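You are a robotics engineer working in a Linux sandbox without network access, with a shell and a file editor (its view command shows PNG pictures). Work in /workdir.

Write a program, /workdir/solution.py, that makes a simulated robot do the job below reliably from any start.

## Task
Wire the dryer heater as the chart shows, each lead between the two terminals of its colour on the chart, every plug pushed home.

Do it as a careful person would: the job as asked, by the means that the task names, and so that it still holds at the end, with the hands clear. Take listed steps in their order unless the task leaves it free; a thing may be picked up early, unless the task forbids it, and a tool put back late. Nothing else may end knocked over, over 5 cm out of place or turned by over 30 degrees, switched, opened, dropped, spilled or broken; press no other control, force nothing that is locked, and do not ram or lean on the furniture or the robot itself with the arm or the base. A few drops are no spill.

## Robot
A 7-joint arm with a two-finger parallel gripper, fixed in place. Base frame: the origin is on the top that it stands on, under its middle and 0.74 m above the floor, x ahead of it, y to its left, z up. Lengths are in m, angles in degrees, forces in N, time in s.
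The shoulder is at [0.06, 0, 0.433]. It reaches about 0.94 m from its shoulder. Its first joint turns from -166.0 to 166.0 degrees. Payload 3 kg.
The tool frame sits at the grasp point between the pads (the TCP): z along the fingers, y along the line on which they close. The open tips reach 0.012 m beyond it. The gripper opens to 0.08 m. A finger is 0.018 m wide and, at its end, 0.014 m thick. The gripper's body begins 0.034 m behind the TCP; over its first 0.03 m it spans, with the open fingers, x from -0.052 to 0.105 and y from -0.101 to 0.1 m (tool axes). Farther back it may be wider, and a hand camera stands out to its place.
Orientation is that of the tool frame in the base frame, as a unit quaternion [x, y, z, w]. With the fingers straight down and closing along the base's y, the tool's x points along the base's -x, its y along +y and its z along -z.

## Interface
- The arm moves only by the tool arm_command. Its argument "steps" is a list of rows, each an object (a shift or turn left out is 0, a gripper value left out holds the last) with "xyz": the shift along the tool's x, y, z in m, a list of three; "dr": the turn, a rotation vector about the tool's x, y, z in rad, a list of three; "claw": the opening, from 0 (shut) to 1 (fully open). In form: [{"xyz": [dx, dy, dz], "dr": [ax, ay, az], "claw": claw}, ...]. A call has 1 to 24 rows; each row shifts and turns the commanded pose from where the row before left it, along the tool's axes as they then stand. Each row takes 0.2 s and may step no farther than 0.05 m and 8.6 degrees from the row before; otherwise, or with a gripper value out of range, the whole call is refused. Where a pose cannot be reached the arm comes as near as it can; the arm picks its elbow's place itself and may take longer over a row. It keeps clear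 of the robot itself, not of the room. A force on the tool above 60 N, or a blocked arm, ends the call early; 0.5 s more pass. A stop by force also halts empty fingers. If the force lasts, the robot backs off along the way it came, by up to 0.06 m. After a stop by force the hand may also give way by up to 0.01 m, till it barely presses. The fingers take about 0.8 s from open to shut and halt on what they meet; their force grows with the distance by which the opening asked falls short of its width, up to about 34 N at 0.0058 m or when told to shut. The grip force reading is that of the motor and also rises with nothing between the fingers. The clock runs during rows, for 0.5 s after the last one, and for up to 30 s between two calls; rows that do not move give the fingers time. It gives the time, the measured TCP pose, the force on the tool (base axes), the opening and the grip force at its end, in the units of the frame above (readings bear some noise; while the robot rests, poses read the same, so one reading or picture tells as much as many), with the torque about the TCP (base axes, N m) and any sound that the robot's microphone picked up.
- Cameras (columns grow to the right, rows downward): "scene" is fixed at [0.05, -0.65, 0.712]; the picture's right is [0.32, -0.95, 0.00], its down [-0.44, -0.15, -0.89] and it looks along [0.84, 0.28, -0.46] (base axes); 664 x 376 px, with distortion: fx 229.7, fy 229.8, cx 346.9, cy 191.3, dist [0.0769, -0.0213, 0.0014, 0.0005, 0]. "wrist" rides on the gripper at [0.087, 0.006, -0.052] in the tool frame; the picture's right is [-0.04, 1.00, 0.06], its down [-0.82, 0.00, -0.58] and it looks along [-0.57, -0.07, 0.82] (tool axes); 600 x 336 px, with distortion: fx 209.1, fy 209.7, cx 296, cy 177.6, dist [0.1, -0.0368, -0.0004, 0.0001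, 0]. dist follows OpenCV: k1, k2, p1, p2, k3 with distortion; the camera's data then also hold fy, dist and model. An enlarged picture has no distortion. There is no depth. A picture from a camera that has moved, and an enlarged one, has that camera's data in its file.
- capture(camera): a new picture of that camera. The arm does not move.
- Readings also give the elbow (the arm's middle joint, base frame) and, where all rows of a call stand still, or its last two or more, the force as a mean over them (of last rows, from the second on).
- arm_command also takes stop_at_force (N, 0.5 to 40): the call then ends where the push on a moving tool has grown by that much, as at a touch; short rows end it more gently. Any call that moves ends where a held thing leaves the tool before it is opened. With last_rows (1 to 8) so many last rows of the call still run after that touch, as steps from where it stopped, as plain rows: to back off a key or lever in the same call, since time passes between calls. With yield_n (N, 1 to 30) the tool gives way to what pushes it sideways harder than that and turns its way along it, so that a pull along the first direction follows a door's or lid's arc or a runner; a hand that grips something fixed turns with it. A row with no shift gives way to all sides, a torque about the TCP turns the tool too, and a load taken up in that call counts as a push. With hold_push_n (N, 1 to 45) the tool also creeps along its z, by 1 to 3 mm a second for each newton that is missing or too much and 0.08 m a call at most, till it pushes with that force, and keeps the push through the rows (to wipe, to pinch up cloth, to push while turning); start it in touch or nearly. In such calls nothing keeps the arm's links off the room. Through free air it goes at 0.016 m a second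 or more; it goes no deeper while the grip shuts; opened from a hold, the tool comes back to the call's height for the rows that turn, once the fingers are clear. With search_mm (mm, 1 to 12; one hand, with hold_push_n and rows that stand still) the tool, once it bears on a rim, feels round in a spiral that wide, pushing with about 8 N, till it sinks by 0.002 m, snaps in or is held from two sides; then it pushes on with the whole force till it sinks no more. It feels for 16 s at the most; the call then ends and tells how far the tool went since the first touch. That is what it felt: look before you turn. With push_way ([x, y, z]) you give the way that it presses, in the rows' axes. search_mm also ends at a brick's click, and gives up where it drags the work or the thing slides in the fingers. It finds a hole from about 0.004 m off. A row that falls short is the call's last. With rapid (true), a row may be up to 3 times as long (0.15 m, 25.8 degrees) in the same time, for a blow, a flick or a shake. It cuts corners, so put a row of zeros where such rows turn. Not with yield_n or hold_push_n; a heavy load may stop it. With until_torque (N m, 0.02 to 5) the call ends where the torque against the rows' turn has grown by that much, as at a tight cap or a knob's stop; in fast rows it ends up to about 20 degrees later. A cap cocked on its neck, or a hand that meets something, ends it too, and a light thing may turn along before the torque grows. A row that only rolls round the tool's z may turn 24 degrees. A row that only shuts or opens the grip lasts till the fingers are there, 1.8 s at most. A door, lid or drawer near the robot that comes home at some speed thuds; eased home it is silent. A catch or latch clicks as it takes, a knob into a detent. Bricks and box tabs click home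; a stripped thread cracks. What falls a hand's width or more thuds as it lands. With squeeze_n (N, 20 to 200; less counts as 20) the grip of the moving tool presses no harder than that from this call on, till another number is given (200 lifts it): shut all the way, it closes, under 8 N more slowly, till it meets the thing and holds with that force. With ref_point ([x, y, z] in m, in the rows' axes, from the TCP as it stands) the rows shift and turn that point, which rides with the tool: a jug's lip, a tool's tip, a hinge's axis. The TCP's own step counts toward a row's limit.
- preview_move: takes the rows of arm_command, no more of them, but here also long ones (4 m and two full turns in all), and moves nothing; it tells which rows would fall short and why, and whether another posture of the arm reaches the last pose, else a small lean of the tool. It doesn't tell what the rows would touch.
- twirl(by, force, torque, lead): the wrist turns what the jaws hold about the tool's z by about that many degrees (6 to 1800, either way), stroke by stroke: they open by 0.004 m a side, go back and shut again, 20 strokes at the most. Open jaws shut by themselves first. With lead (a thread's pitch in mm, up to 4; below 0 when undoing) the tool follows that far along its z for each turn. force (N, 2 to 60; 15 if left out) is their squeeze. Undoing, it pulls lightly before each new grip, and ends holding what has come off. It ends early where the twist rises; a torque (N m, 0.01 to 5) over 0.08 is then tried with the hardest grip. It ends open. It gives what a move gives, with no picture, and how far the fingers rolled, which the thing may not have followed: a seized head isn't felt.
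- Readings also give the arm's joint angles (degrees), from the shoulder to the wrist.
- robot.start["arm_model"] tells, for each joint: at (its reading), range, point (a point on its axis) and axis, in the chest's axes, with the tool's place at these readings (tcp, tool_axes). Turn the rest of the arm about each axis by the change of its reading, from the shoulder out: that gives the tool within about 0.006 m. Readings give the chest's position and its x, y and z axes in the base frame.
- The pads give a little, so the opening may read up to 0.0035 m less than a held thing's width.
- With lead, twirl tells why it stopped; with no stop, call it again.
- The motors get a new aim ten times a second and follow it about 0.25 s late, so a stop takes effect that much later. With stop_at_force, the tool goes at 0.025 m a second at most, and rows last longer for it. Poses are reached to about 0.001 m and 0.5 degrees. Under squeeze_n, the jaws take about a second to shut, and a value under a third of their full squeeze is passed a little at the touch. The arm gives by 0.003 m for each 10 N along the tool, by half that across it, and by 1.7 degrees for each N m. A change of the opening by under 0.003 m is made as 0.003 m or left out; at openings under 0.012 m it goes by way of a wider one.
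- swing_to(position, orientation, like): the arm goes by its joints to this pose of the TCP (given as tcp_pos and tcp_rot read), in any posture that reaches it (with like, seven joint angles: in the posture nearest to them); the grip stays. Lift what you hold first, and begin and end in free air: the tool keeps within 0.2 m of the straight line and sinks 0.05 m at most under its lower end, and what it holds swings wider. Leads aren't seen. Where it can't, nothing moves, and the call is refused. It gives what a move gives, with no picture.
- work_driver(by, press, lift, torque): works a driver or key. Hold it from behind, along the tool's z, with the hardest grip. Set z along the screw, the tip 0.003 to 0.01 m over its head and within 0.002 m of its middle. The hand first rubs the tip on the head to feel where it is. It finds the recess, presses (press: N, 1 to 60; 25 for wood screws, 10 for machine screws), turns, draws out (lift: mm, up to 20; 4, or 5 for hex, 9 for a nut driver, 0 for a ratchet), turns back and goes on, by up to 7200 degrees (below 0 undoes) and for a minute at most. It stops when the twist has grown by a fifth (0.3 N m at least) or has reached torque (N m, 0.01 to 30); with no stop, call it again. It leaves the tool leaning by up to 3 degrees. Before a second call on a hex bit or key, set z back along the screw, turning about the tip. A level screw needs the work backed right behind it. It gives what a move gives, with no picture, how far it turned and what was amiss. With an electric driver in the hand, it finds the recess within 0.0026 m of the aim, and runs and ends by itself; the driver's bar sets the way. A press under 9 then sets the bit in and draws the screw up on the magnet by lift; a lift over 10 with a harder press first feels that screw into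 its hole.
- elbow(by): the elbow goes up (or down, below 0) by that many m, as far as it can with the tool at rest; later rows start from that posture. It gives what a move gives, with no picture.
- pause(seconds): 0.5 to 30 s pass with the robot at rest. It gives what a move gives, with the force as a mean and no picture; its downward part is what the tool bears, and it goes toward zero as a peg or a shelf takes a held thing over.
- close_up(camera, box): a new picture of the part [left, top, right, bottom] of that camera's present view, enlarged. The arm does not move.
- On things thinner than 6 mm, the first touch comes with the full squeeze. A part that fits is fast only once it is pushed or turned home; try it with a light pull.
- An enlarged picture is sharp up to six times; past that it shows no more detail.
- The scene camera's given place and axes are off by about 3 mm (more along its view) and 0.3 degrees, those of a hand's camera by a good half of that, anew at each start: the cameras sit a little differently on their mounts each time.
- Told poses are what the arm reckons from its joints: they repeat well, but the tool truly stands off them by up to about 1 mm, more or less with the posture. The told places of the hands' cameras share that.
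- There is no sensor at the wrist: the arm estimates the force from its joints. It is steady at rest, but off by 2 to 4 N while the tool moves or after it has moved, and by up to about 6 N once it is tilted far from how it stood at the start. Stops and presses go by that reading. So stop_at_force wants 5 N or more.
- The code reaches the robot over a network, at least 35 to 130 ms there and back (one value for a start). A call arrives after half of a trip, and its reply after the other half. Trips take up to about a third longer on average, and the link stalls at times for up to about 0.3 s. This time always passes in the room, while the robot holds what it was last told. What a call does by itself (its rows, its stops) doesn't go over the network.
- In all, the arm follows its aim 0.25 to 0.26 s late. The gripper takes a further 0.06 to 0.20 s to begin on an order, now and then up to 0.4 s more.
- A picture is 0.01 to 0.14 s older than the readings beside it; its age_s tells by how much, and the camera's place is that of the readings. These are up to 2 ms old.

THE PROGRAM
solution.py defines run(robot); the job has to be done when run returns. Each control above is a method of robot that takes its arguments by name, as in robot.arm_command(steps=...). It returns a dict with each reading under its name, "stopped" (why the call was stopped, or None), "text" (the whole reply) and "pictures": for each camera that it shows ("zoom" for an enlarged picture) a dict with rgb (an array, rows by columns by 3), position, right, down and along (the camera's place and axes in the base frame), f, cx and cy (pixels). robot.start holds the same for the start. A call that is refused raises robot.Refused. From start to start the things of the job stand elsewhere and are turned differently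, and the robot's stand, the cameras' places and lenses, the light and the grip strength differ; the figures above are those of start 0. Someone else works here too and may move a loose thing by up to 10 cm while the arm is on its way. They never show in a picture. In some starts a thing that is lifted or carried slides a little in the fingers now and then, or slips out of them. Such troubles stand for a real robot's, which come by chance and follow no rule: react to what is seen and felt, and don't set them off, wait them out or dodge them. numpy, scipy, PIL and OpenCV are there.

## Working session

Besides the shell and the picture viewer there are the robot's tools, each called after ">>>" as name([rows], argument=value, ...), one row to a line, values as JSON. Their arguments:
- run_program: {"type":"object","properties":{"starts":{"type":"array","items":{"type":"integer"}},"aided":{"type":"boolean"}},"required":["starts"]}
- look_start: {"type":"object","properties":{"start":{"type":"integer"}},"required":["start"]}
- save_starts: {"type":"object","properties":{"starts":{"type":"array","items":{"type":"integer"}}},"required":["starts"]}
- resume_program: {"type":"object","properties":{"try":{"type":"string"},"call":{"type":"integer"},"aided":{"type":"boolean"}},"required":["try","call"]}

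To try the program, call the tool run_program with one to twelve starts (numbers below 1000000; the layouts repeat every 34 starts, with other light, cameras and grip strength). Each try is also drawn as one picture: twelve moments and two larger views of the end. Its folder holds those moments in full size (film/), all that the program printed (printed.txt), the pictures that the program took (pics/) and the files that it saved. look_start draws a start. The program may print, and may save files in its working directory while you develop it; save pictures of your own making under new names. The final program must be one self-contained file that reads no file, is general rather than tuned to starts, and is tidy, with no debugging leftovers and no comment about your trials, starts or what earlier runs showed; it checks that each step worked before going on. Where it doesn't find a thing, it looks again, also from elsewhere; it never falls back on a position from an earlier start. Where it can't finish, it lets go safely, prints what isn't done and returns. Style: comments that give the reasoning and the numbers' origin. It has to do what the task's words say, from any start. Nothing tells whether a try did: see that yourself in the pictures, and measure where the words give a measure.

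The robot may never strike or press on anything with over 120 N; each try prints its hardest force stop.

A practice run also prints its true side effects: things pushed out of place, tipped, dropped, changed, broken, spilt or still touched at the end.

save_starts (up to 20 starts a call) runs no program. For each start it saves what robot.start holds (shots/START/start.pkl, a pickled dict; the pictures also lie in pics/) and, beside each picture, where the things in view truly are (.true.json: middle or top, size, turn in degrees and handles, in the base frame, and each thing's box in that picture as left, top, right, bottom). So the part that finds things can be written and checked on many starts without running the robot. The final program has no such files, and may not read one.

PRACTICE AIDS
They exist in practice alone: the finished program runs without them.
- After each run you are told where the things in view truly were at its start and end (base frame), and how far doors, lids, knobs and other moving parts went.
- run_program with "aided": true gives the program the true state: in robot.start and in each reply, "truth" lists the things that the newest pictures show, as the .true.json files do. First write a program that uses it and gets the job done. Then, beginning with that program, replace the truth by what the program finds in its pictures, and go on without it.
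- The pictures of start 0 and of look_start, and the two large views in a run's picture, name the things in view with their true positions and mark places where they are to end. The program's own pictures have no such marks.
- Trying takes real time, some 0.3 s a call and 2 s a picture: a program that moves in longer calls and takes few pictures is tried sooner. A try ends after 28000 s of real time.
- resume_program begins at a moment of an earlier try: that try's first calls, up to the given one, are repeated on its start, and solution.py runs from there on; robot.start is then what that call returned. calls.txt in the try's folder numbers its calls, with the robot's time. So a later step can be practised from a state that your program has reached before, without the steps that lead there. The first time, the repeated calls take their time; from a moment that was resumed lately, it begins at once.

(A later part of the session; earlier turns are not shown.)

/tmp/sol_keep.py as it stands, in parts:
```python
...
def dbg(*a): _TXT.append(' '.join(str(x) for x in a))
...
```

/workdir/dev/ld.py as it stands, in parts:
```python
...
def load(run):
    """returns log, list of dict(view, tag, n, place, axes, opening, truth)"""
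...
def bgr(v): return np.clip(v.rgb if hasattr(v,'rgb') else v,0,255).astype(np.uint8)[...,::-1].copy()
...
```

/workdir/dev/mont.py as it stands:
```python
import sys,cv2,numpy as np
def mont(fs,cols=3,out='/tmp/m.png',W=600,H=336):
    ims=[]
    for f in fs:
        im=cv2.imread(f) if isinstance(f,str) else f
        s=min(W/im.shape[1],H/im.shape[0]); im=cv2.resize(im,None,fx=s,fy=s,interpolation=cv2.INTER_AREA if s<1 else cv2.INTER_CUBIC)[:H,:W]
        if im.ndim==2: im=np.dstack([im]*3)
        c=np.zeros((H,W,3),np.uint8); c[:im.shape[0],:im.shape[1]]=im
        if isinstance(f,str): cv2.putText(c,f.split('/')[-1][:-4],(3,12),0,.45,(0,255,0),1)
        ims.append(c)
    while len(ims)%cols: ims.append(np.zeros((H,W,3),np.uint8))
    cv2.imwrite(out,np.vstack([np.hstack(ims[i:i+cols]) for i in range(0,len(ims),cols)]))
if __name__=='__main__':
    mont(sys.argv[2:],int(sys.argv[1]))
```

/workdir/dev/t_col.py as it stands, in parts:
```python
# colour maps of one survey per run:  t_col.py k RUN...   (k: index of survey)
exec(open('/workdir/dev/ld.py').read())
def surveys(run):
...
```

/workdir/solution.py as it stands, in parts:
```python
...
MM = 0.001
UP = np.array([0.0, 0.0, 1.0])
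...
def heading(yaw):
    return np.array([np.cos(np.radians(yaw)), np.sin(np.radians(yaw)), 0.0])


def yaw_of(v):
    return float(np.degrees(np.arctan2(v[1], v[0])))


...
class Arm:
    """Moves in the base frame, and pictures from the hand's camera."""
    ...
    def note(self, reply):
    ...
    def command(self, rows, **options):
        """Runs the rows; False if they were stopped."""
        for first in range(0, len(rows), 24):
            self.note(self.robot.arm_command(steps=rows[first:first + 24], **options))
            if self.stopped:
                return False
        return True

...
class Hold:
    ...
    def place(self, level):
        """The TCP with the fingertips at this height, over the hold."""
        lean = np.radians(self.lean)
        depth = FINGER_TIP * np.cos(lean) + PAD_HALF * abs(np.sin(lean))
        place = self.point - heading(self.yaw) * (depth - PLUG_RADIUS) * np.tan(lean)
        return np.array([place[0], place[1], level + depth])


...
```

```bash
cd /workdir; dev/tx runs/025_* | cut -c1-260
```

```text
== 025_start10
 @51 red [38 -100] l-12 c2.62 z5.7 y9 p-1.2 0.61 B 0 -12 0.0 T-0.8 -6.6 G9.7 LAY [15 -153] 0 S |
 @85 yellow [-135 -87] d37 c2.69 CORD 0 -2 0.85 T-0.8 -4.4 G2.2 LAY [174 -191] 3 S | red3/9 red2/9 blu6/16
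 @246 blue [240 -34] s-20 l-4 c-2.38 z5.8 y-43 p-0.8 0.66 B -30 -4 0.0 T-0.7 -6.5 G9.7 ENTER 8 [-0.3 0.3 0.2] SEARCH [-0.9 7.2 0.7] it sank and PUSH 12.1 15N snap S |
 @288 black [-21 -165] d67 s40 c3.05 cl1.33 CORD 0 -4 0.45 B 40 0 0.8 T-0.9 -2.5 G3.2 LAY [29 -209] 0 S |
 @321 black [-41 -162] d37 c2.82 cl0.03 CORD 0 -4 0.61 T-0.8 -2.4 G2.4 LAY [-176 -190] -6 S | bla5/6
 @406 black [-170 -157] c-2.93 z6.1 y79 p-0.1 0.81 T-0.9 -6.9 G9.7 ENTER 1 [-0.1 2.8 0.6] SEARCH [-0.3 8.1 1.2] it sank and PUSH 13.2 16N snap S |
 @456 yellow [-3 -82] s10 l10 c1.68 cl0.71 z6.9 y-18 p-6.8 0.63 B 10 0 0.12 T3.5 -3.6 G9.7 ENTER 4 [0.1 -3.7 -0.2] SEARCH [-0.9 3.6 -0.3] it sank and PUSH 8.7 22N snap S |
 @496 yellow [150 -161] s-10 c-2.86 cl0.03 z5.7 y-68 p-0.1 0.78 3 T-0.6 -6.3 G9.9 ENTER 7 [-0.3 0.7 -0.3] SEARCH [-0.9 7.4 1.3] it sank and PUSH 12.9 12N snap |
 CHECK snap . . . . . . . . S END None 12 |
== 025_start11
 S S |
 @56 red [88 -104] l-12 c1.12 z4.4 y-5 p-1.3 0.68 B 0 -12 0.0 T-1.2 -5.6 G10.4 LAY [90 -149] 0 S S |
 @94 black [-86 -67] d37 c1.19 CORD 0 0 0.73 T-1 -6.6 G1.6 LAY [-105 -173] 6 S S |
 @138 red [34 -98] c1.75 z3.9 y-5 p-1.2 0.71 T-1.3 -5.3 G10.4 ENTER 2 [-0.1 2.4 -0.7] SEARCH [0.5 10.4 -2.3] it sank and PUSH 16.0 24N snap S | red3/16
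 @230 black [-32 -50] s10 l10 c2.37 z5.9 y6 p0.1 0.81 B 10 10 0.0 T-1.3 -7.2 G10.0 ENTER 5 [0.3 4.6 0.3] PUSH 13.8 18N snap S S | bla1/19
 @339 blue [202 -40] d37 s20 l12 c2.18 CORD 0 -2 0.78 B 20 12 0.0 T-1.2 -4.8 G2.0 LAY [100 -190] 3 S |
 @372 blue [80 -160] c0.62 z4.4 y49 p2.2 0.71 T-1.1 -5.4 G10.4 ENTER 6 [0.5 7.1 0.2] PUSH 13.9 33N snap S S | blu8/22 yel4/19 yel7/19
 CHECK snap . g2:3.5 0.75 . . . . . . S END None 11 |
== 025_start12
 @52 black [-46 -81] d37 c1.19 CORD 0 -4 0.77 T-0.7 -2.3 G1.8 LAY [-60 -196] 0 S |
 @85 red [83 -85] d37 c1.19 CORD 0 -2 0.78 T-0.7 -4.3 G2.1 LAY [106 -196] 0 S |
 @117 yellow [-138 -184] c1.55 z6.1 y-37 p0.3 0.76 T-0.8 -6.9 G9.8 ENTER 4 [0.1 0.9 0.9] SEARCH [-0.2 7.2 1.7] it sank and PUSH 12.0 21N snap S |
 @162 yellow [-174 -93] s-10 l10 c-2.77 z5.4 y53 p-0.6 0.80 B -10 10 0.0 T-0.6 -6.0 G9.8 ENTER 7 [0.2 4.4 -0.8] PUSH 9.7 47N set() !214 stopped in row 3: the held thing left the tool; the comman PUSH -2.7 53N set() PRESS 0.0059 g7:-3.1 0.89 S |
 @242 black [-65 -229] d77 c1.53 CORD 0 0 0.74 T-0.8 -6.4 G1.3 LAY [9 -226] 3 S | bla5/34v bla1/31
 @369 red [57 -167] d37 c1.85 CORD 0 -2 0.8 T-0.7 -4.3 G1.8 LAY [-175 -188] -3 S |
 @409 red [-32 -190] c0.34 z6.6 y-45 p-0.1 0.86 T-0.8 -7.4 G9.8 VIA 22 ENTER 3 [0.1 0.2 -0.3] SEARCH [0.2 7.5 2.1] it sank and PUSH 13.5 29N snap S | red2/22 blu6/29
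 @546 blue [192 -68] s30 l10 c-2.28 z5.1 y-40 p-0.1 0.78 B 30 10 0.0 T-0.8 -5.9 G9.8 ENTER 8 [0.4 2.1 -0.6] SEARCH [-0.7 5.9 0.2] it sank and PUSH 11.8 26N snap |
 CHECK snap . . . . . . g7:-3.1 0.9 . S END None 12 |
== 025_start13
 @48 red [43 -82] d37 c1.19 CORD 0 -2 0.8 T-0.5 -4.1 G2.4 LAY [63 -197] 0 S |
 @80 black [-110 -89] d37 c1.20 CORD 0 -4 0.74 T-0.3 -1.9 G2.4 LAY [-59 -197] 0 S |
 @118 red [4 -122] s-10 c1.81 z5.1 y-6 p-2.5 0.67 B -10 0 0.0 T4.5 -0.7 T4.4 -0.8 G9.5 ENTER 2 [-0.1 7 -0.8] PUSH 12.8 24N snap S | red3/16 blu6/32 blu8/15
 @281 black [-146 -119] d77 c2.40 CORD 0 -4 0.72 T-0.4 -2.0 G2.7 LAY [-208 -190] -15 SHORT SHORT SHORT S | bla1/19v
 @376 black [-89 -191] d57 c-1.63 cl0.05 CORD 0 -4 0.74 T-0.3 -1.9 G2.4 LAY [-43 -155] -103 S | bla5/19
 @461 yellow [-75 -165] d37 c1.95 CORD 0 -2 0.83 T-0.5 -4.1 G2.2 LAY [-160 -191] 0 S | yel4/17
 @551 yellow [-164 -133] c-2.77 z5.8 y76 p0.9 0.85 B -20 0 0.0 T-0.4 -6.1 G9.7 ENTER 7 [0.1 -0.4 0.7] SEARCH [-0.2 10.3 1.9] it sank and PUSH 10.3 3N snap |
 CHECK snap . . . . . . . . S END None 13 |
== 025_start15
 @51 black [-77 -112] l-12 c1.13 z6.2 y27 p0.1 0.92 B 0 -12 0.0 T-0.1 -6.3 G10.1 LAY [-60 -150] 0 S |
 @85 red [64 -83] d37 c1.19 CORD 0 -2 0.81 T0 -3.6 G2.6 LAY [60 -194] 0 S | bla1/24 bla5/20 red2/19 red3/20
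 @292 blue [168 -82] d87 c2.31 CORD 0 -4 0.79 T-0.4 -2.0 G2.6 LAY [89 -252] -3 S | blu6/19v blu8/19 yel4/21 yel7/19
 CHECK snap . . . . . . . . S END None 11 |
== 025_start16
 @47 yellow [-154 -69] d37 c1.19 CORD 0 -2 0.82 T-0.6 -4.2 G3.1 LAY [156 -188] -3 S |
 @86 red [121 -90] s10 l-12 c2.66 z6.5 y-22 p-0.4 0.69 B 0 -12 0.0 T-0.5 -7.1 G10.5 LAY [105 -150] 0 S |
 @117 black [-33 -95] d37 c2.69 CORD 0 -4 0.71 T-0.4 -2.0 G2.7 LAY [4 -152] -3 S |
 @148 yellow [137 -166] s10 c4.13 cl0.03 z6.9 y-25 p0.0 0.83 B 20 0 0.17 T3.3 -3.6 G10.5 VIA 126 ENTER 4 [-0.2 0.8 0.5] SEARCH [-0.2 13.6 1.2] it sank and PUSH 13.6 2N snap S |
 @189 yellow [4 -196] d77 s-20 c-1.22 cl0.20 CORD 0 0 0.75 B -20 0 0.2 T-0.4 -6.0 G2.7 LAY [-94 -153] 108 S |
 @227 yellow [-60 -181] d107 c-1.40 CORD 0 -2 0.78 T-0.5 -4.1 G2.7 LAY [-115 -140] 47 S |
 @269 yellow [-206 -93] c-2.83 z6.3 y68 p-1.5 0.77 B 0 10 0.0 T-0.7 -7.0 G10.5 SHORT SHORT HELD BACK None LAY [-193 -150] 82 S | yel7/7
 @385 black [-74 -76] c2.36 z5.3 y3 p-0.6 0.85 T-0.3 -5.7 G10.5 ENTER 1 [-0.2 11 -0.4] PUSH 13.8 5N snap S S |
 @434 black [-22 -122] d57 c-1.47 CORD 0 -4 0.7 T-0.4 -2.0 G2.7 LAY [-94 -179] -67 S | bla5/6
 @513 red [47 -159] d57 c1.58 CORD 0 -4 0.76 T-0.5 -2.1 G2.7 LAY [-181 -208] -3 S | red3/8v red2/5 blu6/8 blu8/5
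 CHECK snap g1:-3.1 0.67 . g3:3.5 0.73 . . . . . S END None 16 |
== 025_start18
 @48 yellow [-128 -128] l-12 c2.62 z6.2 y-1 p1.3 0.89 B 0 -12 0.0 T-1.1 -7.2 G10.3 LAY [-150 -149] 0 S |
 @82 black [-10 -76] l-12 c1.12 z6.8 y-6 p0.3 0.92 B 0 -12 0.0 T-0.9 -7.7 G10.3 LAY [0 -149] 0 S |
 @113 red [100 -73] d37 c1.19 CORD 0 -4 0.8 T-0.8 -2.4 G1.9 LAY [90 -193] -3 S | bla5/11v
 @183 black [-61 -80] s-30 c-2.65 z5.6 y35 p1.0 0.94 B -30 0 0.0 T-1 -6.5 G10.5 ENTER 1 [0.1 0 0.4] SEARCH [0.3 7.9 0.9] it sank and PUSH 9.7 27N snap S | red2/12
 @274 red [-71 -165] d127 s20 c-1.20 CORD 0 -4 0.8 B 20 0 0.0 T-0.8 -2.4 G2.4 LAY [-24 -134] -120 S |
 @315 red [94 -150] c-2.18 z5.8 y-96 p-0.4 0.85 T-0.8 -6.6 G10.5 ENTER 3 [-0.1 1.1 0.5] SEARCH [0.2 13.9 1.1] it sank and PUSH 13.9 2N snap S |
 @356 blue [195 -106] c0.84 z3.4 y-23 p-0.5 0.79 T-1 -4.4 G10.5 ENTER 6 [-0 1 -0.8] SEARCH [0.2 15.2 -2.7] it sank and PUSH 15.2 2N snap S | blu8/15
 @429 yellow [-150 -185] d37 c2.40 CORD 0 0 0.77 T-0.9 -6.5 G1.4 LAY [204 -184] 0 S | yel7/14v yel4/16
 CHECK snap g1:-3.7 0.81 PUSH -2.5 52N set() PRESS 0.0049 . . . . . . . . S END None 13 |
== 025_start3
 @49 red [58 -106] l-12 c2.62 z4.1 y-11 p-1.3 0.72 B 0 -12 0.0 T-1.1 -5.3 G10.0 LAY [-45 -151] 0 S |
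 @80 yellow [-182 -77] d37 c4.19 CORD 0 -4 0.83 T-1.1 -2.7 G3.0 LAY [-198 -195] 0 S |
 @124 black [-27 -96] d37 c1.19 CORD 0 -4 0.75 T-1.2 -2.8 G3.0 LAY [175 -189] 3 S |
 @157 red [4 -226] d87 c3.08 CORD 1 -4 0.78 T-1 -2.6 G3.0 LAY [-96 -239] 0 S | red2/16
 @230 red [-11 -194] d67 c-1.56 CORD 0 -4 0.8 T-1.1 -2.7 G3.0 LAY [-126 -156] -107 S |
 @272 red [-107 -174] d37 s180 c-1.73 CORD 0 8 0.79 B 180 0 0.0 T3.9 -9.7 G3.0 LAY [-38 -178] 68 S | red3/16
 @353 blue [98 -72] d37 c1.19 CORD 0 -4 0.8 T-1.3 -2.9 G2.7 LAY [153 -194] 0 S | blu6/16v blu8/10 bla1/12 bla5/13 yel4/14 yel7/11
 CHECK snap . . . . . . . . S END None 15 |
== 025_start4
 @52 black [-83 -105] d37 c1.19 CORD 0 -2 0.71 T-1.2 -4.8 G1.4 LAY [-77 -156] -3 S |
 @87 yellow [-202 -70] l-12 c2.62 z6.4 y8 p-0.3 0.90 B 0 -12 0.0 T-1.4 -7.8 G9.9 LAY [-210 -152] 0 S |
 @123 red [60 -113] d37 c1.20 CORD 0 -4 0.77 T-0.7 -2.3 G1.4 LAY [91 -196] -3 S | bla1/20v
 @209 black [-224 -75] s10 l-4 c-2.68 z5.3 y73 p-10.6 0.87 B 10 -4 0.0 T-1.7 -7.4 G10.2 SHORT HELD BACK None LAY [-253 -82] 42 SHORT SHORT S |
 @264 black [-248 -79] l-4 c-2.87 z4.9 y73 p-9.4 0.91 B -10 0 0.0 T-1.8 -7.1 G9.9 SHORT HELD BACK None LAY [-268 -199] 111 SHORT SHORT SHORT S |
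 @325 black [-226 -67] s20 l-4 c-1.17 z6.6 y67 p-12.5 0.89 B 20 -4 0.0 T-1.6 -8.7 G9.9 SHORT HELD BACK None LAY [-253 -82] 42 SHORT SHORT S |
 @381 black [-250 -79] s-10 c-2.22 !386 the arm was blocked (arm near the robot's body); the comma FAILED S |
 @391 black [-217 -90] d37 s200 c-1.57 CORD 0 8 0.7 B 200 0 0.0 T6 -7.6 G2.0 LAY [-233 -193] -66 S |
 @434 black [-196 -78] d37 s220 c-1.06 CORD 0 12 0.67 B 220 0 0.0 T8.4 -9.2 G1.4 LAY [-231 -128] -137 S | bla5/20 red2/21
 @569 red [64 -125] s-20 c-2.04 z5.2 y-71 p0.4 0.84 B -20 0 0.0 T-0.9 -6.0 G9.9 ENTER 3 [0.3 2 -0.1] SEARCH [-0.2 7.3 0.3] it sank and PUSH 12.1 19N snap S | yel4/23
 @661 yellow [-198 -123] s10 l-4 c-2.84 z5.7 y69 p-0.3 0.89 B -10 -4 0.0 T-1.6 -7.3 G9.9 ENTER 7 [-0 0.5 0.8] SEARCH [-0.1 6.8 1.3] it sank and PUSH 12.0 19N snap S | blu6/27 blu8/22
 CHECK snap . . . . g5:3.5 0.79 . . . S END None 17 |
== 025_start7 bla1/13 bla5/14 red2/16
 @167 red [50 -110] d37 s20 c-1.64 CORD 1 -2 0.76 B 20 0 0.0 T-0.8 -4.4 G2.5 LAY [37 -164] -77 S | red3/16 yel4/16 yel7/17 blu6/15
 @374 blue [208 -105] s10 c-2.94 z6.3 y-56 p0.1 0.78 B -10 0 0.0 T-1.1 -7.3 G10.1 ENTER 8 [0.2 -0.3 -0] SEARCH [-0.5 9.1 1.4] it sank and PUSH 13.1 16N snap |
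 CHECK snap . . . . . . . . S END None 9 |
== 025_start8
 @49 red [28 -96] l-12 c2.62 z5 y-7 p-0.7 0.78 B 0 -12 0.0 T-1 -6.0 G10.1 LAY [-135 -149] 0 S |
 @96 black [-62 -95] d37 c2.69 CORD 0 -4 0.72 T-0.9 -2.5 G1.8 LAY [-76 -193] 3 S |
 @129 yellow [-231 -55] d37 c2.69 CORD 0 -2 0.75 T-1 -4.6 G1.4 LAY [-194 -194] 3 S | bla1/23v bla5/19
 @271 red [-115 -162] s20 c0.18 z3.9 y26 p-0.8 0.63 B 30 0 0.0 T-1 -4.9 G10.1 ENTER 2 [0.1 -1.6 -0.6] SEARCH [0.2 5 -1.2] it sank and PUSH 11.5 32N snap S | red3/19 yel4/16 yel7/23 blu6/18
 @487 blue [170 -95] d67 s20 c-1.51 CORD 0 -4 0.79 B 20 0 0.0 T-1 -2.6 G2.4 LAY [129 -182] -74 S | blu8/21
 CHECK snap . . . . . . . . S END None 12 |
```

```bash
cd /workdir; dev/rg 025_start12 184 232 | cut -c1-150 | grep -v "^#.*prev" | awk 'NR<12 || /push|PUSH|left|GAP/' | tr '\n' ';' | cut -c1-3500; cat > /tmp/s.py <<'EOF'
exec(open('/workdir/dev/ld.py').read())
L,V=load('025_start12');ims=[]
for v in V:
    if (v['tag']=='close' and (162<v['n']<242 or v['n']>600)) or v['n'] in(162,242):
        im=bgr(v['view'])[::-1,::-1].copy();cv2.putText(im,str(v['n']),(4,322),0,.8,(0,255,0),2);ims.append(im)
mont(ims[:9],3,W=520,H=290)
EOF
python3 /tmp/s.py
```

```text
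#184 swing 0 272.4 [0.2475 0.4368 0.0736] [0.7 0.3 -2.5] 0.0098 [51 35 13 135 9 12 -116];#186 arm_c 5 278.7 [0.3037 0.5667 0.0737] [-0.5 -1.0 -1.4] 0.0098 [58 46 6 108 12 24 -94];#187 arm_c 2 280.5 [0.2961 0.5734 0.0436] [0.7 0.9 -0.1] 0.0098 [60 51 6 105 13 22 -94];#189 arm_c 10 284.1 [0.2872 0.5787 0.0431] [0.6 0.6 -2.9] 0.0098 [60 51 6 104 13 22 -93] stopped in row 10: changed by as much as was asked; the comma;ENTER 7 [ 0.2 4.4 -0.8];push 4.4 0.2 [ 0.2 -0.8] set();#190 arm_c 3 285.2 [0.2873 0.5789 0.0433] [4.0 -2.7 -2.4] 0.0098 [61 51 6 104 13 22 -93];push 4.4 4.8 [ 0.5 -0.6] set();#191 arm_c 3 286.4 [0.2864 0.5789 0.0431] [7.8 -6.0 -1.9] 0.0098 [61 51 6 104 13 23 -93];push 5.2 9.8 [-0. -0.8] set();#192 arm_c 3 287.6 [0.2849 0.5804 0.043] [7.8 -6.7 -3.0] 0.0098 [61 51 6 104 13 23 -93];push 7.2 10.2 [ 0.4 -0.9] set();push 7.3 15.5 [ 0.3 -0.8] set();push 7.9 21.9 [ 0.2 -0.7] set();push 8.9 26.1 [-0.2 -0.5] set();push 8.9 30.9 [-0.2 -0.5] set();push 9.4 34.6 [-0.3 -0.4] set();push 9.5 36.7 [-0.2 -0.4] set();push 9.5 37.8 [-0.2 -0.3] set();push 9.4 40.1 [ 0. -0.6] set();push 9.5 42.5 [-0. -0.6] set();push 9.5 42.5 [-0. -0.6] set();push 9.6 45.0 [ 0. -0.6] set();push 9.7 47.4 [-0. -0.5] set();PUSH 9.7 47N set();push -14.7 -0.4 [-0. -0.4] set();push -11.7 2.1 [-0.1 -0.7] set();push -10.3 3.0 [-0.1 -0.5] set();push -8.7 4.7 [-0.1 -0.9] set();push -7.1 6.7 [-0.2 -1. ] set();#214 arm_c 3 312.5 [0.2965 0.5723 0.039] [-0.4 -1.2 -0.1] 0.0061 [71 52 -3 103 5 24 -82] stopped in row 3: the held thing left the tool; the commanded;push -2.7 0.3 [-0. -1.1] set();push -2.9 6.8 [ 0. -1.2] set();push -2.9 12.4 [ 0. -1.2] set();push -2.9 17.6 [ 0. -1.1] set();push -2.8 23.6 [-0. -1.1] set();push -2.8 29.4 [-0. -1.1] set();push -2.8 36.0 [-0. -1.1] set();push -2.7 41.2 [-0.1 -1.1] set();push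 -2.7 42.2 [-0.1 -1.1] set();push -2.7 43.5 [-0. -1.1] set();push -2.7 46.1 [-0. -1.] set();push -2.7 47.2 [-0. -1.] set();push -2.7 49.7 [-0. -1.] set();push -2.7 51.1 [-0. -1.] set();push -2.7 53.4 [-0. -1.] set();PUSH -2.7 53N set();
```

View /tmp/m.png

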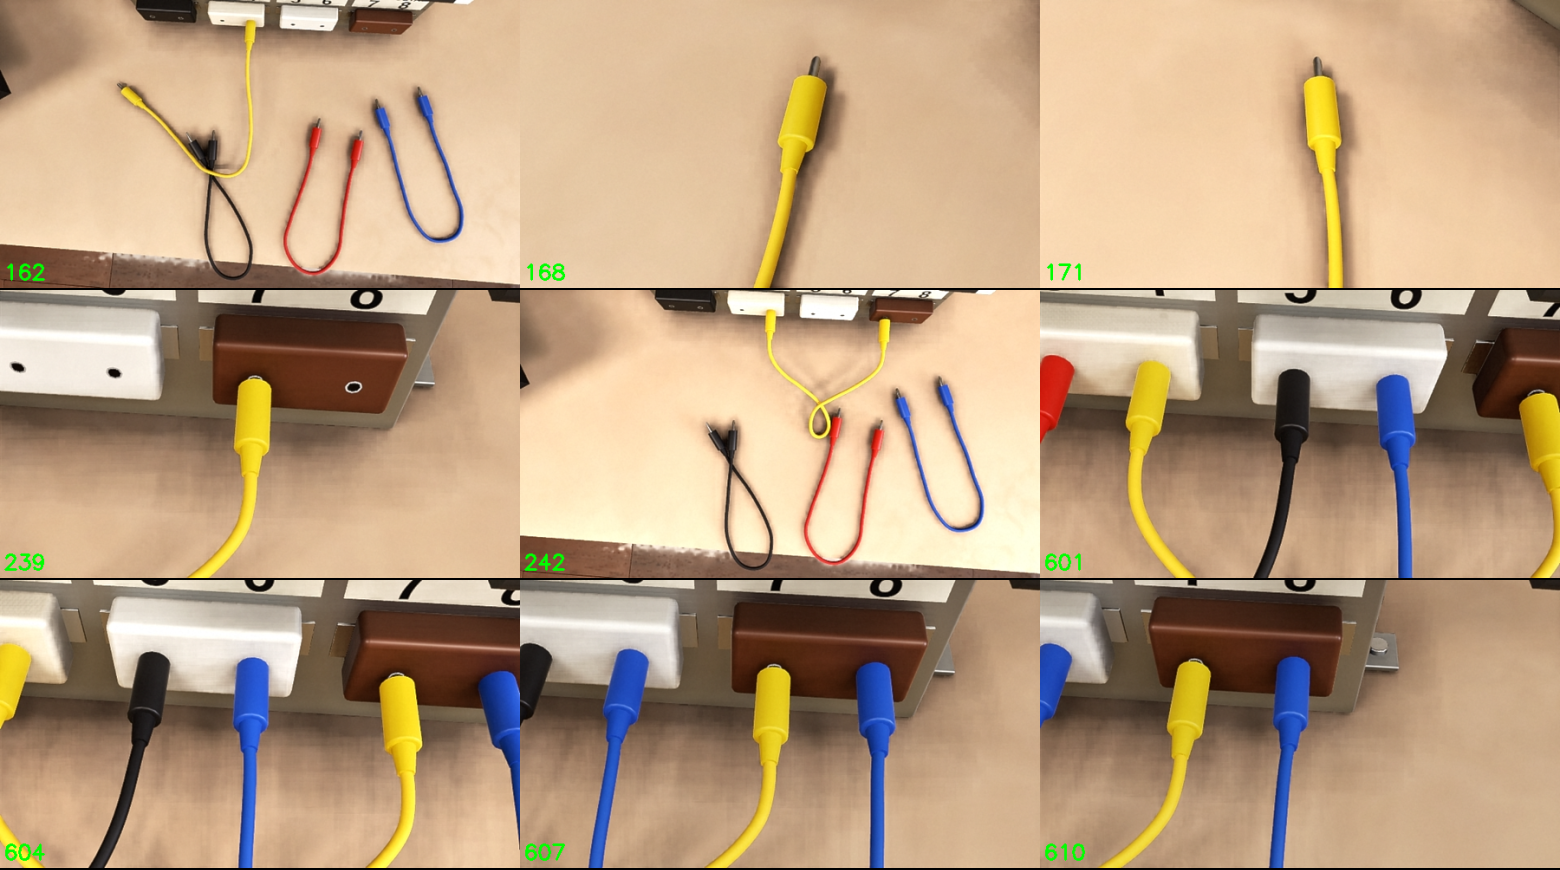

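```bash
cd /workdir; grep -H "^PUSH" runs/01[6-9]*/dbg.txt runs/02*/dbg.txt | grep -v snap; grep -h "^PUSH" runs/01[6-9]*/dbg.txt runs/02*/dbg.txt | wc -l; python3 - <<'EOF'
import re,glob
for r in ['025_start12','025_start11','024_start40']:
    cur=[]
    for l in open(f'runs/{r}/dbg.txt'):
        m=re.match(r'  push (\S+) (\S+) \[ *(\S+) +(\S+) *\]',l)
        if m: cur.append('%s/%d'%(m[1],float(m[2])));last=m[3],m[4]
        if l.startswith('PUSH'): print(r[-2:],' '.join(cur),last,l.split()[-1]);cur=[]
EOF
cat > /tmp/s.py <<'EOF'
import pickle,numpy as np
L=pickle.load(open('/workdir/runs/025_start12/log.pkl','rb'))
for e in L:
    if e.get('n') in (188,189,192,195,198,204,205,206,215,228): o=e['reply'];print(e['n'],o['force'],o['moment'],o['tcp_rot'],o['grip_width'],o['finger_force'])
EOF
python3 /tmp/s.py
```

```text
runs/020_start21/dbg.txt:PUSH 9.1 48N set()
runs/020_start24/dbg.txt:PUSH 19.7 33N set()
runs/020_start40/dbg.txt:PUSH 15.0 47N set()
runs/020_start40/dbg.txt:PUSH 14.7 47N set()
runs/025_start12/dbg.txt:PUSH 9.7 47N set()
runs/025_start12/dbg.txt:PUSH -2.7 53N set()
runs/025_start18/dbg.txt:PUSH -2.5 52N set()
228
12 7.2/2 7.2/8 7.3/14 7.9/20 9.1/22 12.0/21 ('-0.5', '1.9') {'snap'}
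12 4.4/0 4.4/4 5.2/9 7.2/10 7.3/15 7.9/21 8.9/26 8.9/30 9.4/34 9.5/36 9.5/37 9.4/40 9.5/42 9.5/42 9.6/45 9.7/47 ('-0.', '-0.5') set()
12 -14.7/0 -11.7/2 -10.3/3 -8.7/4 -7.1/6 -2.7/0 -2.9/6 -2.9/12 -2.9/17 -2.8/23 -2.8/29 -2.8/36 -2.7/41 -2.7/42 -2.7/43 -2.7/46 -2.7/47 -2.7/49 -2.7/51 -2.7/53 ('-0.', '-1.') set()
12 4.4/0 4.4/6 4.5/12 7.3/12 7.9/16 9.0/20 9.7/25 9.7/31 11.6/33 13.8/34 ('-0.3', '-0.') {'snap'}
12 3.8/-1 3.8/5 5.4/10 6.1/14 7.4/20 7.7/26 9.4/29 12.0/30 ('-0.2', '0.4') {'snap'}
12 7.5/1 7.5/7 7.5/14 8.4/19 8.5/27 10.8/26 13.5/28 ('-0.2', '2.4') {'snap'}
12 4.2/0 4.2/8 6.2/8 7.3/13 7.9/21 9.7/22 12.9/21 ('-0.4', '-0.1') {'snap'}
12 5.8/0 5.8/5 5.9/11 7.9/11 8.5/17 9.9/20 10.3/25 10.3/31 13.9/28 ('-0.5', '-0.5') {'snap'}
12 5.9/0 5.9/5 6.0/10 6.1/15 6.7/21 6.7/26 8.5/27 11.8/26 ('-0.6', '0.6') {'snap'}
11 10.4/0 10.3/7 10.4/15 11.9/18 13.0/22 16.0/23 ('0.3', '-1.8') {'snap'}
11 8.9/-1 8.9/8 9.6/11 11.0/17 14.5/15 ('0.', '-1.1') {'snap'}
11 4.6/0 4.7/5 7.1/5 8.6/7 9.5/11 10.4/16 13.8/17 ('0.5', '0.8') {'snap'}
11 7.5/-3 7.5/2 9.9/6 11.0/10 11.9/15 14.3/15 16.9/18 ('0.2', '1.6') {'snap'}
11 7.1/-4 7.1/0 8.0/5 9.2/11 10.0/15 11.0/19 11.1/24 12.8/27 13.9/32 ('0.1', '-0.2') {'snap'}
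11 5.0/0 5.0/4 5.9/8 7.3/12 7.9/15 8.4/20 10.3/23 13.3/22 ('0.3', '0.3') {'snap'}
11 4.7/0 4.8/5 7.5/7 7.9/11 9.0/16 10.5/19 13.5/19 ('0.1', '-0.') {'snap'}
11 6.7/-1 6.7/3 7.6/6 8.3/10 9.2/14 10.0/17 13.3/19 ('0.3', '0.2') {'snap'}
40 7.3/-2 7.3/3 7.8/10 8.3/16 9.8/20 9.8/28 12.4/27 14.1/31 ('-0.', '-0.1') {'snap'}
40 7.4/2 7.4/7 8.4/13 10.1/18 13.3/18 ('0.3', '0.4') {'snap'}
40 5.6/1 5.6/6 6.7/9 8.7/15 9.2/19 11.0/20 13.7/22 ('-0.2', '-1.') {'snap'}
40 4.6/2 4.6/6 4.7/12 7.9/13 8.1/18 9.3/22 9.4/28 10.5/31 13.8/31 ('-0.1', '-0.1') {'snap'}
40 3.3/0 3.3/6 5.8/8 6.7/14 7.9/20 8.5/28 8.8/33 11.4/38 12.7/38 ('0.', '-0.6') {'snap'}
40 6.2/-2 6.2/7 7.7/10 8.9/18 10.0/21 11.1/26 14.2/27 ('-0.', '0.3') {'snap'}
40 3.5/1 3.5/9 6.4/10 7.1/14 8.1/19 9.7/22 12.6/22 ('0.3', '0.7') {'snap'}
40 5.4/1 5.4/8 7.1/9 8.2/14 8.9/18 10.2/21 10.3/27 14.2/26 ('0.3', '0.') {'snap'}
188 [-0.1, 0.7, -0.5] [-0.12, -0.14, 0.01] [0.954, -0.287, -0.086, -0.026] 0.0098 64.3
189 [0.6, 0.6, -2.9] [0.02, -0.03, 0.12] [0.954, -0.285, -0.089, -0.026] 0.0098 63.9
192 [7.8, -6.7, -3.0] [-0.01, -0.2, 0.18] [0.954, -0.285, -0.089, -0.025] 0.0098 64.2
195 [19.4, -18.1, 2.2] [-0.09, -0.1, 0.29] [0.954, -0.287, -0.087, -0.023] 0.0098 63.4
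198 [26.3, -26.9, 3.1] [-0.1, -0.24, 0.33] [0.953, -0.289, -0.085, -0.022] 0.0098 63.4
204 [34.7, -33.6, 3.8] [-0.15, -0.32, 0.36] [0.953, -0.291, -0.082, -0.021] 0.0098 63.9
205 [16.1, -14.0, 0.2] [-0.22, -0.48, 0.1] [0.953, -0.289, -0.082, -0.023] 0.0098 63.8
206 [0.5, -0.4, -1.1] [0.11, -0.09, 0.12] [0.953, -0.289, -0.082, -0.023] 0.0198 0.0
215 [5.0, -4.7, 0.3] [-0.03, 0.16, -0.08] [0.957, -0.289, 0.003, 0.005] 0.0059 51.7
228 [40.1, -36.3, 7.0] [-0.14, 0.01, 0.03] [0.955, -0.297, 0.01, 0.011] 0.0059 52.2
```

```bash
cd /workdir; cp solution.py dev/sol025.py; grep -E "^heater" runs/025_start12/dbg.txt; cat > dev/x4.py <<'EOF'


def run(robot):
    import types
    arm = Arm.__new__(Arm); arm.robot = robot; arm.heard = set(); arm.note(robot.start)
    inward = heading(yaw_of(-arm.axes[:, 0])); p0 = arm.place.copy(); axes = arm.axes
    def say(t): print(t, '%.1f %.0fN' % ((arm.place - p0) @ inward / MM, -arm.force @ inward), arm.heard or '', (arm.stopped or '')[:40], end=' | ')
    def go(mm, n): arm.command([{"xyz": (axes.T @ inward * mm * MM).tolist()}] * n)
    say('start')
    MODE = 'back'
    if MODE == 'back':
        while (arm.place - p0) @ inward > -5 * MM and arm.force @ inward < 48:
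            go(-2, 3); say('b')
        while -arm.force @ inward < 46 and not arm.heard:
            go(1, 3 if -arm.force @ inward < 36 else 1); say('p')
    else:
        for ax in (UP, np.cross(inward, UP), inward):
            for a in (2, -4, 2):
                arm.command([{"dr": (axes.T @ ax * np.radians(a / 2)).tolist()}] * 2, ref_point=(axes.T @ inward * 0.02).tolist()); say('w')
EOF
dev/mk dev/x4.py
```

```text
heater [ 0.2061  0.5015 -0.0079] 146.57 1.0268 0.00013926723025767574
heater [ 0.2062  0.5017 -0.0063] 146.73 1.0212 0.0001342873328649401
```

>>> resume_program(try="025_start12", call=204)

```text
start 12: the program ran to its end; ended at 331 s after 29 calls; force stops 0; side effects: dh yellow lead a is still touched; picture: runs/026_start12/film.png
truly, at the start (base frame, m): yellow lead middle [0.289, 0.189, -0.005]; yellow plug middle [0.23, 0.272, -0.002], turned 20.0 degrees; yellow plug middle [0.282, 0.291, -0.002], turned 20.0 degrees; black lead middle [0.3, 0.381, -0.005]; black plug middle [0.199, 0.372, -0.002], turned 80.0 degrees; black plug middle [0.208, 0.427, -0.002], turned 79.0 degrees; red lead middle [0.334, 0.464, -0.005]; red plug middle [0.253, 0.525, -0.002], turned 37.0 degrees; red plug middle [0.298, 0.558, -0.002], turned 36.0 degrees; blue lead middle [0.469, 0.574, -0.005]; blue plug middle [0.367, 0.57, -0.002], turned 76.0 degrees; blue plug middle [0.38, 0.624, -0.002], turned 76.0 degrees; wiring chart middle [-0.009, 0.693, 0.132], turned 62.0 degrees
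truly, at the end (base frame, m): yellow lead middle [0.304, 0.488, 0.017]; yellow plug middle [0.277, 0.585, 0.034], turned 56.0 degrees; yellow plug middle [0.201, 0.476, 0.035], turned 57.0 degrees; black lead middle [0.383, 0.332, -0.004]; black plug middle [0.287, 0.347, 0.0], turned -89.0 degrees; red lead middle [0.437, 0.435, -0.005]; red plug middle [0.347, 0.485, -0.002], turned 47.0 degrees; red plug middle [0.386, 0.522, -0.002], turned 46.0 degrees; blue lead middle [0.469, 0.574, -0.005]; blue plug middle [0.367, 0.57, -0.002], turned 76.0 degrees; blue plug middle [0.38, 0.624, -0.002], turned 76.0 degrees; wiring chart middle [-0.009, 0.693, 0.132], turned 62.0 degrees
start 0.0 48N   | b 0.1 36N   | b 0.1 26N   | b 0.1 14N   | b 0.1 3N   | b -0.1 -8N   | b -0.1 -19N   | b -0.2 -30N   | b -0.3 -41N   | b -0.5 -53N   | p -25.7 0N   | p -23.0 1N   | p -19.8 1N   | p -16.8 0N   | p -13.5 -0N   | p -11.1 -1N   | p -9.0 1N   | p -8.6 8N   | p -5.8 11N   | p -4.9 13N   | p -2.5 15N   | p -2.4 22N   | p -1.7 25N   | p -0.3 28N   | p -0.2 35N   | p -0.2 40N   | p -0.1 39N   | p -0.0 42N   | p -0.0 45N   | p 0.1 47N   | real 37 cpu 1
```

```bash
cd /workdir; python3 - <<'EOF'
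s=open('dev/x4.py').read()
s=s[:s.index("    MODE")]+'''    go(4, 6); say('fast')
    while -arm.force @ inward < 57 and not arm.heard and not arm.stopped:
        go(1, 2); say('p')
'''
open('dev/x4.py','w').write(s)
EOF
dev/mk dev/x4.py
```

```text
(no output)
```

>>> resume_program(try="025_start12", call=189)

```text
start 12: the program ran to its end; ended at 294 s after 9 calls; force stops 0; side effects: dh yellow lead a is still touched; picture: runs/027_start12/film.png
truly, at the start (base frame, m): yellow lead middle [0.289, 0.189, -0.005]; yellow plug middle [0.23, 0.272, -0.002], turned 20.0 degrees; yellow plug middle [0.282, 0.291, -0.002], turned 20.0 degrees; black lead middle [0.3, 0.381, -0.005]; black plug middle [0.199, 0.372, -0.002], turned 80.0 degrees; black plug middle [0.208, 0.427, -0.002], turned 79.0 degrees; red lead middle [0.334, 0.464, -0.005]; red plug middle [0.253, 0.525, -0.002], turned 37.0 degrees; red plug middle [0.298, 0.558, -0.002], turned 36.0 degrees; blue lead middle [0.469, 0.574, -0.005]; blue plug middle [0.367, 0.57, -0.002], turned 76.0 degrees; blue plug middle [0.38, 0.624, -0.002], turned 76.0 degrees; wiring chart middle [-0.009, 0.693, 0.132], turned 62.0 degrees
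truly, at the end (base frame, m): yellow lead middle [0.303, 0.489, 0.018]; yellow plug middle [0.274, 0.587, 0.034], turned 56.0 degrees; yellow plug middle [0.201, 0.476, 0.035], turned 57.0 degrees; black lead middle [0.383, 0.332, -0.004]; black plug middle [0.287, 0.347, 0.0], turned -89.0 degrees; red lead middle [0.437, 0.435, -0.005]; red plug middle [0.347, 0.485, -0.002], turned 47.0 degrees; blue lead middle [0.469, 0.574, -0.005]; blue plug middle [0.367, 0.57, -0.002], turned 76.0 degrees; blue plug middle [0.38, 0.624, -0.002], turned 76.0 degrees; wiring chart middle [-0.009, 0.693, 0.132], turned 62.0 degrees
start 0.0 0N  stopped in row 10: the force on the tool | fast 6.2 31N   | p 6.2 34N   | p 6.2 38N   | p 6.3 40N   | p 6.4 46N   | p 6.5 48N   | p 7.3 51N   | p 7.7 55N   | p 10.0 54N {'snap'}  | real 9 cpu 1
```

```bash
cd /workdir; python3 - <<'EOF'
s=open('dev/x4.py').read()
s=s[:s.index("    go(4, 6)")]+'''    go(-1, 3); say('ease')
    for a in (6, -12, 12, -12, 12, -6):
        arm.command([{"dr": (axes.T @ inward * np.radians(a / 3)).tolist()}] * 3); say('w')
'''
open('dev/x4.py','w').write(s)
EOF
dev/mk dev/x4.py
```

```text
(no output)
```

>>> resume_program(try="025_start12", call=204)

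```text
start 12: the program ran to its end; ended at 307 s after 7 calls; force stops 0; side effects: dh yellow lead a is still touched; picture: runs/028_start12/film.png
truly, at the start (base frame, m): yellow lead middle [0.289, 0.189, -0.005]; yellow plug middle [0.23, 0.272, -0.002], turned 20.0 degrees; yellow plug middle [0.282, 0.291, -0.002], turned 20.0 degrees; black lead middle [0.3, 0.381, -0.005]; black plug middle [0.199, 0.372, -0.002], turned 80.0 degrees; black plug middle [0.208, 0.427, -0.002], turned 79.0 degrees; red lead middle [0.334, 0.464, -0.005]; red plug middle [0.253, 0.525, -0.002], turned 37.0 degrees; red plug middle [0.298, 0.558, -0.002], turned 36.0 degrees; blue lead middle [0.469, 0.574, -0.005]; blue plug middle [0.367, 0.57, -0.002], turned 76.0 degrees; blue plug middle [0.38, 0.624, -0.002], turned 76.0 degrees; wiring chart middle [-0.009, 0.693, 0.132], turned 62.0 degrees
truly, at the end (base frame, m): yellow lead middle [0.303, 0.489, 0.018]; yellow plug middle [0.275, 0.587, 0.034], turned 56.0 degrees; yellow plug middle [0.201, 0.476, 0.035], turned 57.0 degrees; black lead middle [0.383, 0.332, -0.004]; black plug middle [0.287, 0.347, 0.0], turned -89.0 degrees; red lead middle [0.437, 0.435, -0.005]; red plug middle [0.347, 0.485, -0.002], turned 47.0 degrees; blue lead middle [0.469, 0.574, -0.005]; blue plug middle [0.367, 0.57, -0.002], turned 76.0 degrees; blue plug middle [0.38, 0.624, -0.002], turned 76.0 degrees; wiring chart middle [-0.009, 0.693, 0.132], turned 62.0 degrees
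start 0.0 48N   | ease 0.1 43N   | w 1.2 40N   | w 1.7 40N   | w 2.1 39N   | w 2.4 36N   | w 3.2 36N {'snap'}  | w 3.6 34N {'snap'}  | real 11 cpu 1
```

```bash
cd /workdir; dev/rg 025_start4 224 246 | cut -c1-210 | sed 's/ stopped in.*//' | head -44; dev/rg 025_start16 285 300 | cut -c1-210| sed 's/ stopped in.*//' | grep -v "^#.*prev.*$^" | head -24
```

```text
#224 arm_c 3 337.1 [0.3184 0.0605 0.0801] [2.0 -0.9 -0.3] 0.0218 [-9 28 8 151 -137 5 -45]
#225 arm_c 2 339.9 [0.3181 0.0606 0.0262] [2.5 -0.8 0.7] 0.0218 [-13 39 11 146 -142 11 -42]
#226 arm_c 15 343.7 [0.3176 0.0611 0.0106] [1.8 -1.1 -0.8] 0.0218 [-14 43 12 144 -143 13 -42]
TOUCH [-0.2 0.2 -1.7] -7.4
#227 arm_c 1 344.5 [0.3176 0.0608 0.0115] [2.4 -0.8 -1.0] 0.0218 [-14 42 12 144 -143 13 -42]
#228 arm_c 2 345.9 [0.3175 0.0609 0.0115] [2.3 -1.0 -0.9] 0.0102 [-14 42 12 144 -143 13 -42]
GRIP 0.0102
#229 arm_c 3 349.3 [0.3175 0.0601 0.0801] [1.5 0.2 0.0] 0.0102 [-9 28 7 151 -136 5 -46]
#230 arm_c 1 350.1 [0.3179 0.061 0.08] [1.9 -1.4 -0.4] 0.0102 [-8 28 7 151 -136 5 -46]
travel [0.5574 0.1258 0.08 ] 98 [ -5. 38. 15. 130. -10. 13. -81.] 0.1
#232 arm_c 3 353.4 [0.3773 0.0779 0.0793] [1.5 0.3 -1.5] 0.0102 [2 30 -3 145 -113 -3 -47]
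#234 arm_c 3 356.7 [0.4371 0.0926 0.0812] [1.8 1.4 -1.6] 0.0102 [35 42 -34 132 -107 -26 -20]
refused it found no way there; nothing moved
#237 arm_c 3 360.1 [0.4982 0.1097 0.0795] [0.6 0.2 -1.2] 0.0102 [30 49 -28 112 -125 -32 24]
refused it found no way there; nothing moved
#239 preview_move would fall short: row 1 (row 1: joint 5 6 at its end (1 is at the shoulder); short by 0.018 m and 6.0 degrees; another posture of th
SHORT
#240 preview_move would fall short: row 1 (row 1: joint 5 6 at its end (1 is at the shoulder); short by 0.018 m and 6.0 degrees; another posture of th
HELD BACK None
LAY [-253. -82.] 42
#241 arm_c 1 361.4 [0.4981 0.1099 0.0795] [0.5 0.0 -1.1] 0.0102 [30 49 -28 112 -125 -32 23]
#242 arm_c 1 362.2 [0.4981 0.1098 0.0806] [0.9 0.3 -2.0] 0.0102 [30 49 -28 112 -125 -32 23]
travel [0.2862 0.052 0.08 ] 140 [ -7. 26. 6. 156. -138. 8. -4.] 2.4
#244 arm_c 4 367.4 [0.392 0.081 0.0803] [2.0 -1.9 -0.3] 0.0102 [19 34 -16 137 -125 -12 7]
#246 arm_c 4 372.6 [0.2867 0.0521 0.0796] [1.7 -0.4 -0.5] 0.0102 [1 26 1 155 -143 6 6]
#285 arm_c 2 464.6 [0.2189 0.2372 0.023] [-0.8 -1.0 0.0] 0.0183 [59 46 -17 137 -114 -17 -45]
#286 arm_c 16 468.3 [0.2193 0.2371 0.0079] [-0.3 0.9 2.3] 0.0183 [56 48 -14 136 -113 -15 -47]
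TOUCH [ 1.3 -0.4 -0.7] -7.0
#287 arm_c 1 469.1 [0.2191 0.237 0.0092] [-0.7 1.1 1.4] 0.0183 [56 48 -15 136 -113 -15 -47]
#288 arm_c 2 470.4 [0.219 0.2369 0.0091] [-0.8 1.2 1.5] 0.0105 [56 48 -15 136 -113 -15 -47]
GRIP 0.0105
#289 arm_c 3 473.9 [0.2188 0.237 0.0754] [-1.6 -1.1 -0.8] 0.0105 [71 40 -28 140 -121 -24 -37]
#290 arm_c 1 474.7 [0.2189 0.2369 0.0752] [-1.6 -1.1 -0.7] 0.0105 [71 40 -28 140 -120 -24 -37]
travel [0.3894 0.5041 0.0755] 139 [ 44. 46. 11. 111. 8. 23. -95.] 0.0
refused it found no way there; nothing moved
#293 arm_c 2 477.3 [0.2405 0.2691 0.0752] [-1.7 -1.1 -1.5] 0.0105 [74 43 -31 134 -119 -29 -28]
refused it found no way there; nothing moved
#296 arm_c 2 480.1 [0.2619 0.3039 0.0753] [0.3 -1.8 -1.0] 0.0105 [72 46 -28 124 -125 -32 -12]
refused it found no way there; nothing moved
#299 arm_c 3 484.2 [0.3045 0.3702 0.0752] [-1.6 -1.8 -0.3] 0.0105 [56 49 -8 104 -154 -33 33]
refused it found no way there; nothing moved
```

```bash
cd /workdir; cat > /tmp/s.py <<'EOF'
import pickle,numpy as np,glob,re
D=[]
for r in sorted(glob.glob('/workdir/runs/02[045]_*')):
    L=pickle.load(open(r+'/log.pkl','rb'));j=None
    for e in L:
        if 'reply' in e and 'joint angles' in e['reply']:
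            k=np.array(e['reply']['joint angles']);p=np.array(e['reply']['tcp_pos'])
            if e['call']=='swing_to': D.append((abs(k-e['args']['like']).max(),abs(k-j).max(),abs(k-j)[4],min(p[2],q[2]),np.linalg.norm(p-q),j[5],k[5]))
            j=k;q=p
    last=''
    for l in open(r+'/dbg.txt'):
        m=re.match(r' +#(\d+) \w+ \d+ \S+ (\[.*?\]) \[.*?\] \S+ (\[.*?\])',l)
        if m: last=m[1]+' '+m[2]+m[3]
        if l.startswith('refused') and last: print(r[-11:],last.replace(',',''),l[8:30]);last=''
D=np.array(D);print(len(D),np.percentile(D[:,0],[50,90,99,100]))
low=D[D[:,3]<0.09];print(len(low));np.set_printoptions(precision=2,suppress=True);print(low[np.argsort(-low[:,2])[:8]]);print(np.sort(D[:,5])[:10])
EOF
python3 /tmp/s.py | head -70
```

```text
020_start14 162 [0.445 0.0059 0.0782][-11 29 2 148 -49 2 -171] it found no way there;
020_start19 225 [0.199 -0.2082 0.0814][-73 32 -3 149 -126 -10 -12] it found no way there;
020_start19 228 [0.2768 -0.2377 0.0811][-48 37 -16 137 -120 -21 2] it found no way there;
020_start19 261 [0.1826 -0.1805 0.0821][-70 30 -7 153 -123 -8 -34] it found no way there;
020_start19 264 [0.2513 -0.2224 0.0827][-44 36 -21 142 -118 -21 -18] it found no way there;
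020_start19 267 [0.3202 -0.2657 0.0807][-34 43 -25 125 -124 -31 5] it found no way there;
020_start19 272 [0.32 -0.2655 0.0819][-34 43 -25 125 -124 -31 6] it found no way there;
020_start19 275 [0.3009 -0.2653 0.0815][-35 43 -25 127 -126 -30 1] it found no way there;
020_start19 278 [0.2803 -0.2651 0.0824][-39 41 -23 129 -130 -27 -8] it found no way there;
020_start19 281 [0.242 -0.2653 0.0818][-43 39 -22 131 -138 -24 -22] it found no way there;
020_start24 39 [0.4728 0.3951 0.1743][56 28 -12 122 11 30 91] it found no way there;
020_start28 39 [0.4866 0.4501 0.1755][55 34 -8 111 8 35 91] it found no way there;
/024_start2 440 [0.1504 0.2917 0.0719][60 30 -3 148 -106 -1 14] it found no way there;
024_start40 383 [0.3975 0.0658 0.0763][26 37 -26 137 -114 -18 24] it found no way there;
025_start13 346 [0.3003 0.1718 0.0797][68 29 -14 153 101 6 -142] it found no way there;
025_start13 523 [0.346 0.0706 0.0794][-24 30 18 153 -101 9 24] it found no way there;
025_start16 290 [0.2189 0.2369 0.0752][71 40 -28 140 -120 -24 -37] it found no way there;
025_start16 293 [0.2405 0.2691 0.0752][74 43 -31 134 -119 -29 -28] it found no way there;
025_start16 296 [0.2619 0.3039 0.0753][72 46 -28 124 -125 -32 -12] it found no way there;
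025_start16 299 [0.3045 0.3702 0.0752][56 49 -8 104 -154 -33 33] it found no way there;
025_start16 312 [0.2768 0.2483 0.0762][55 41 -14 126 -149 -24 -10] it found no way there;
025_start16 315 [0.2728 0.2286 0.0757][56 40 -17 129 -148 -23 -18] it found no way there;
/025_start4 234 [0.4371 0.0926 0.0812][35 42 -34 132 -107 -26 -20] it found no way there;
/025_start4 237 [0.4982 0.1097 0.0795][30 49 -28 112 -125 -32 24] it found no way there;
/025_start4 288 [0.4251 0.0885 0.0803][33 42 -32 132 -108 -28 -10] it found no way there;
/025_start4 291 [0.4915 0.1059 0.0795][26 48 -25 113 -127 -32 27] it found no way there;
/025_start4 351 [0.4361 0.0954 0.081][33 42 -32 132 -106 -26 -24] it found no way there;
/025_start4 354 [0.4973 0.111 0.0795][28 48 -27 113 -123 -32 20] it found no way there;
/025_start8 375 [0.375 -0.0362 0.0741][-38 30 13 150 -94 7 -14] it found no way there;
2534 [ 1.16521639  4.6317825  23.32709993 57.2443728 ]
262
[[ 0.4  91.4  91.4   0.08  0.13  2.7   4.3 ]
 [ 0.76 87.5  87.5   0.08  0.12  5.5   4.7 ]
 [ 1.7  83.7  83.7   0.07  0.11  7.4   2.6 ]
 [ 9.24 82.7  82.7   0.07  0.11  3.    7.4 ]
 [ 2.1  82.   80.6   0.08  0.1  -4.9   0.9 ]
 [ 3.71 80.1  80.1   0.08  0.14  1.9   6.4 ]
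 [ 5.5  78.8  78.8   0.07  0.09  2.9   4.4 ]
 [ 2.5  74.8  74.8   0.07  0.09  4.4   2.4 ]]
[-33.  -33.  -32.7 -32.7 -31.3 -31.2 -30.7 -30.2 -29.5 -29.1]
```

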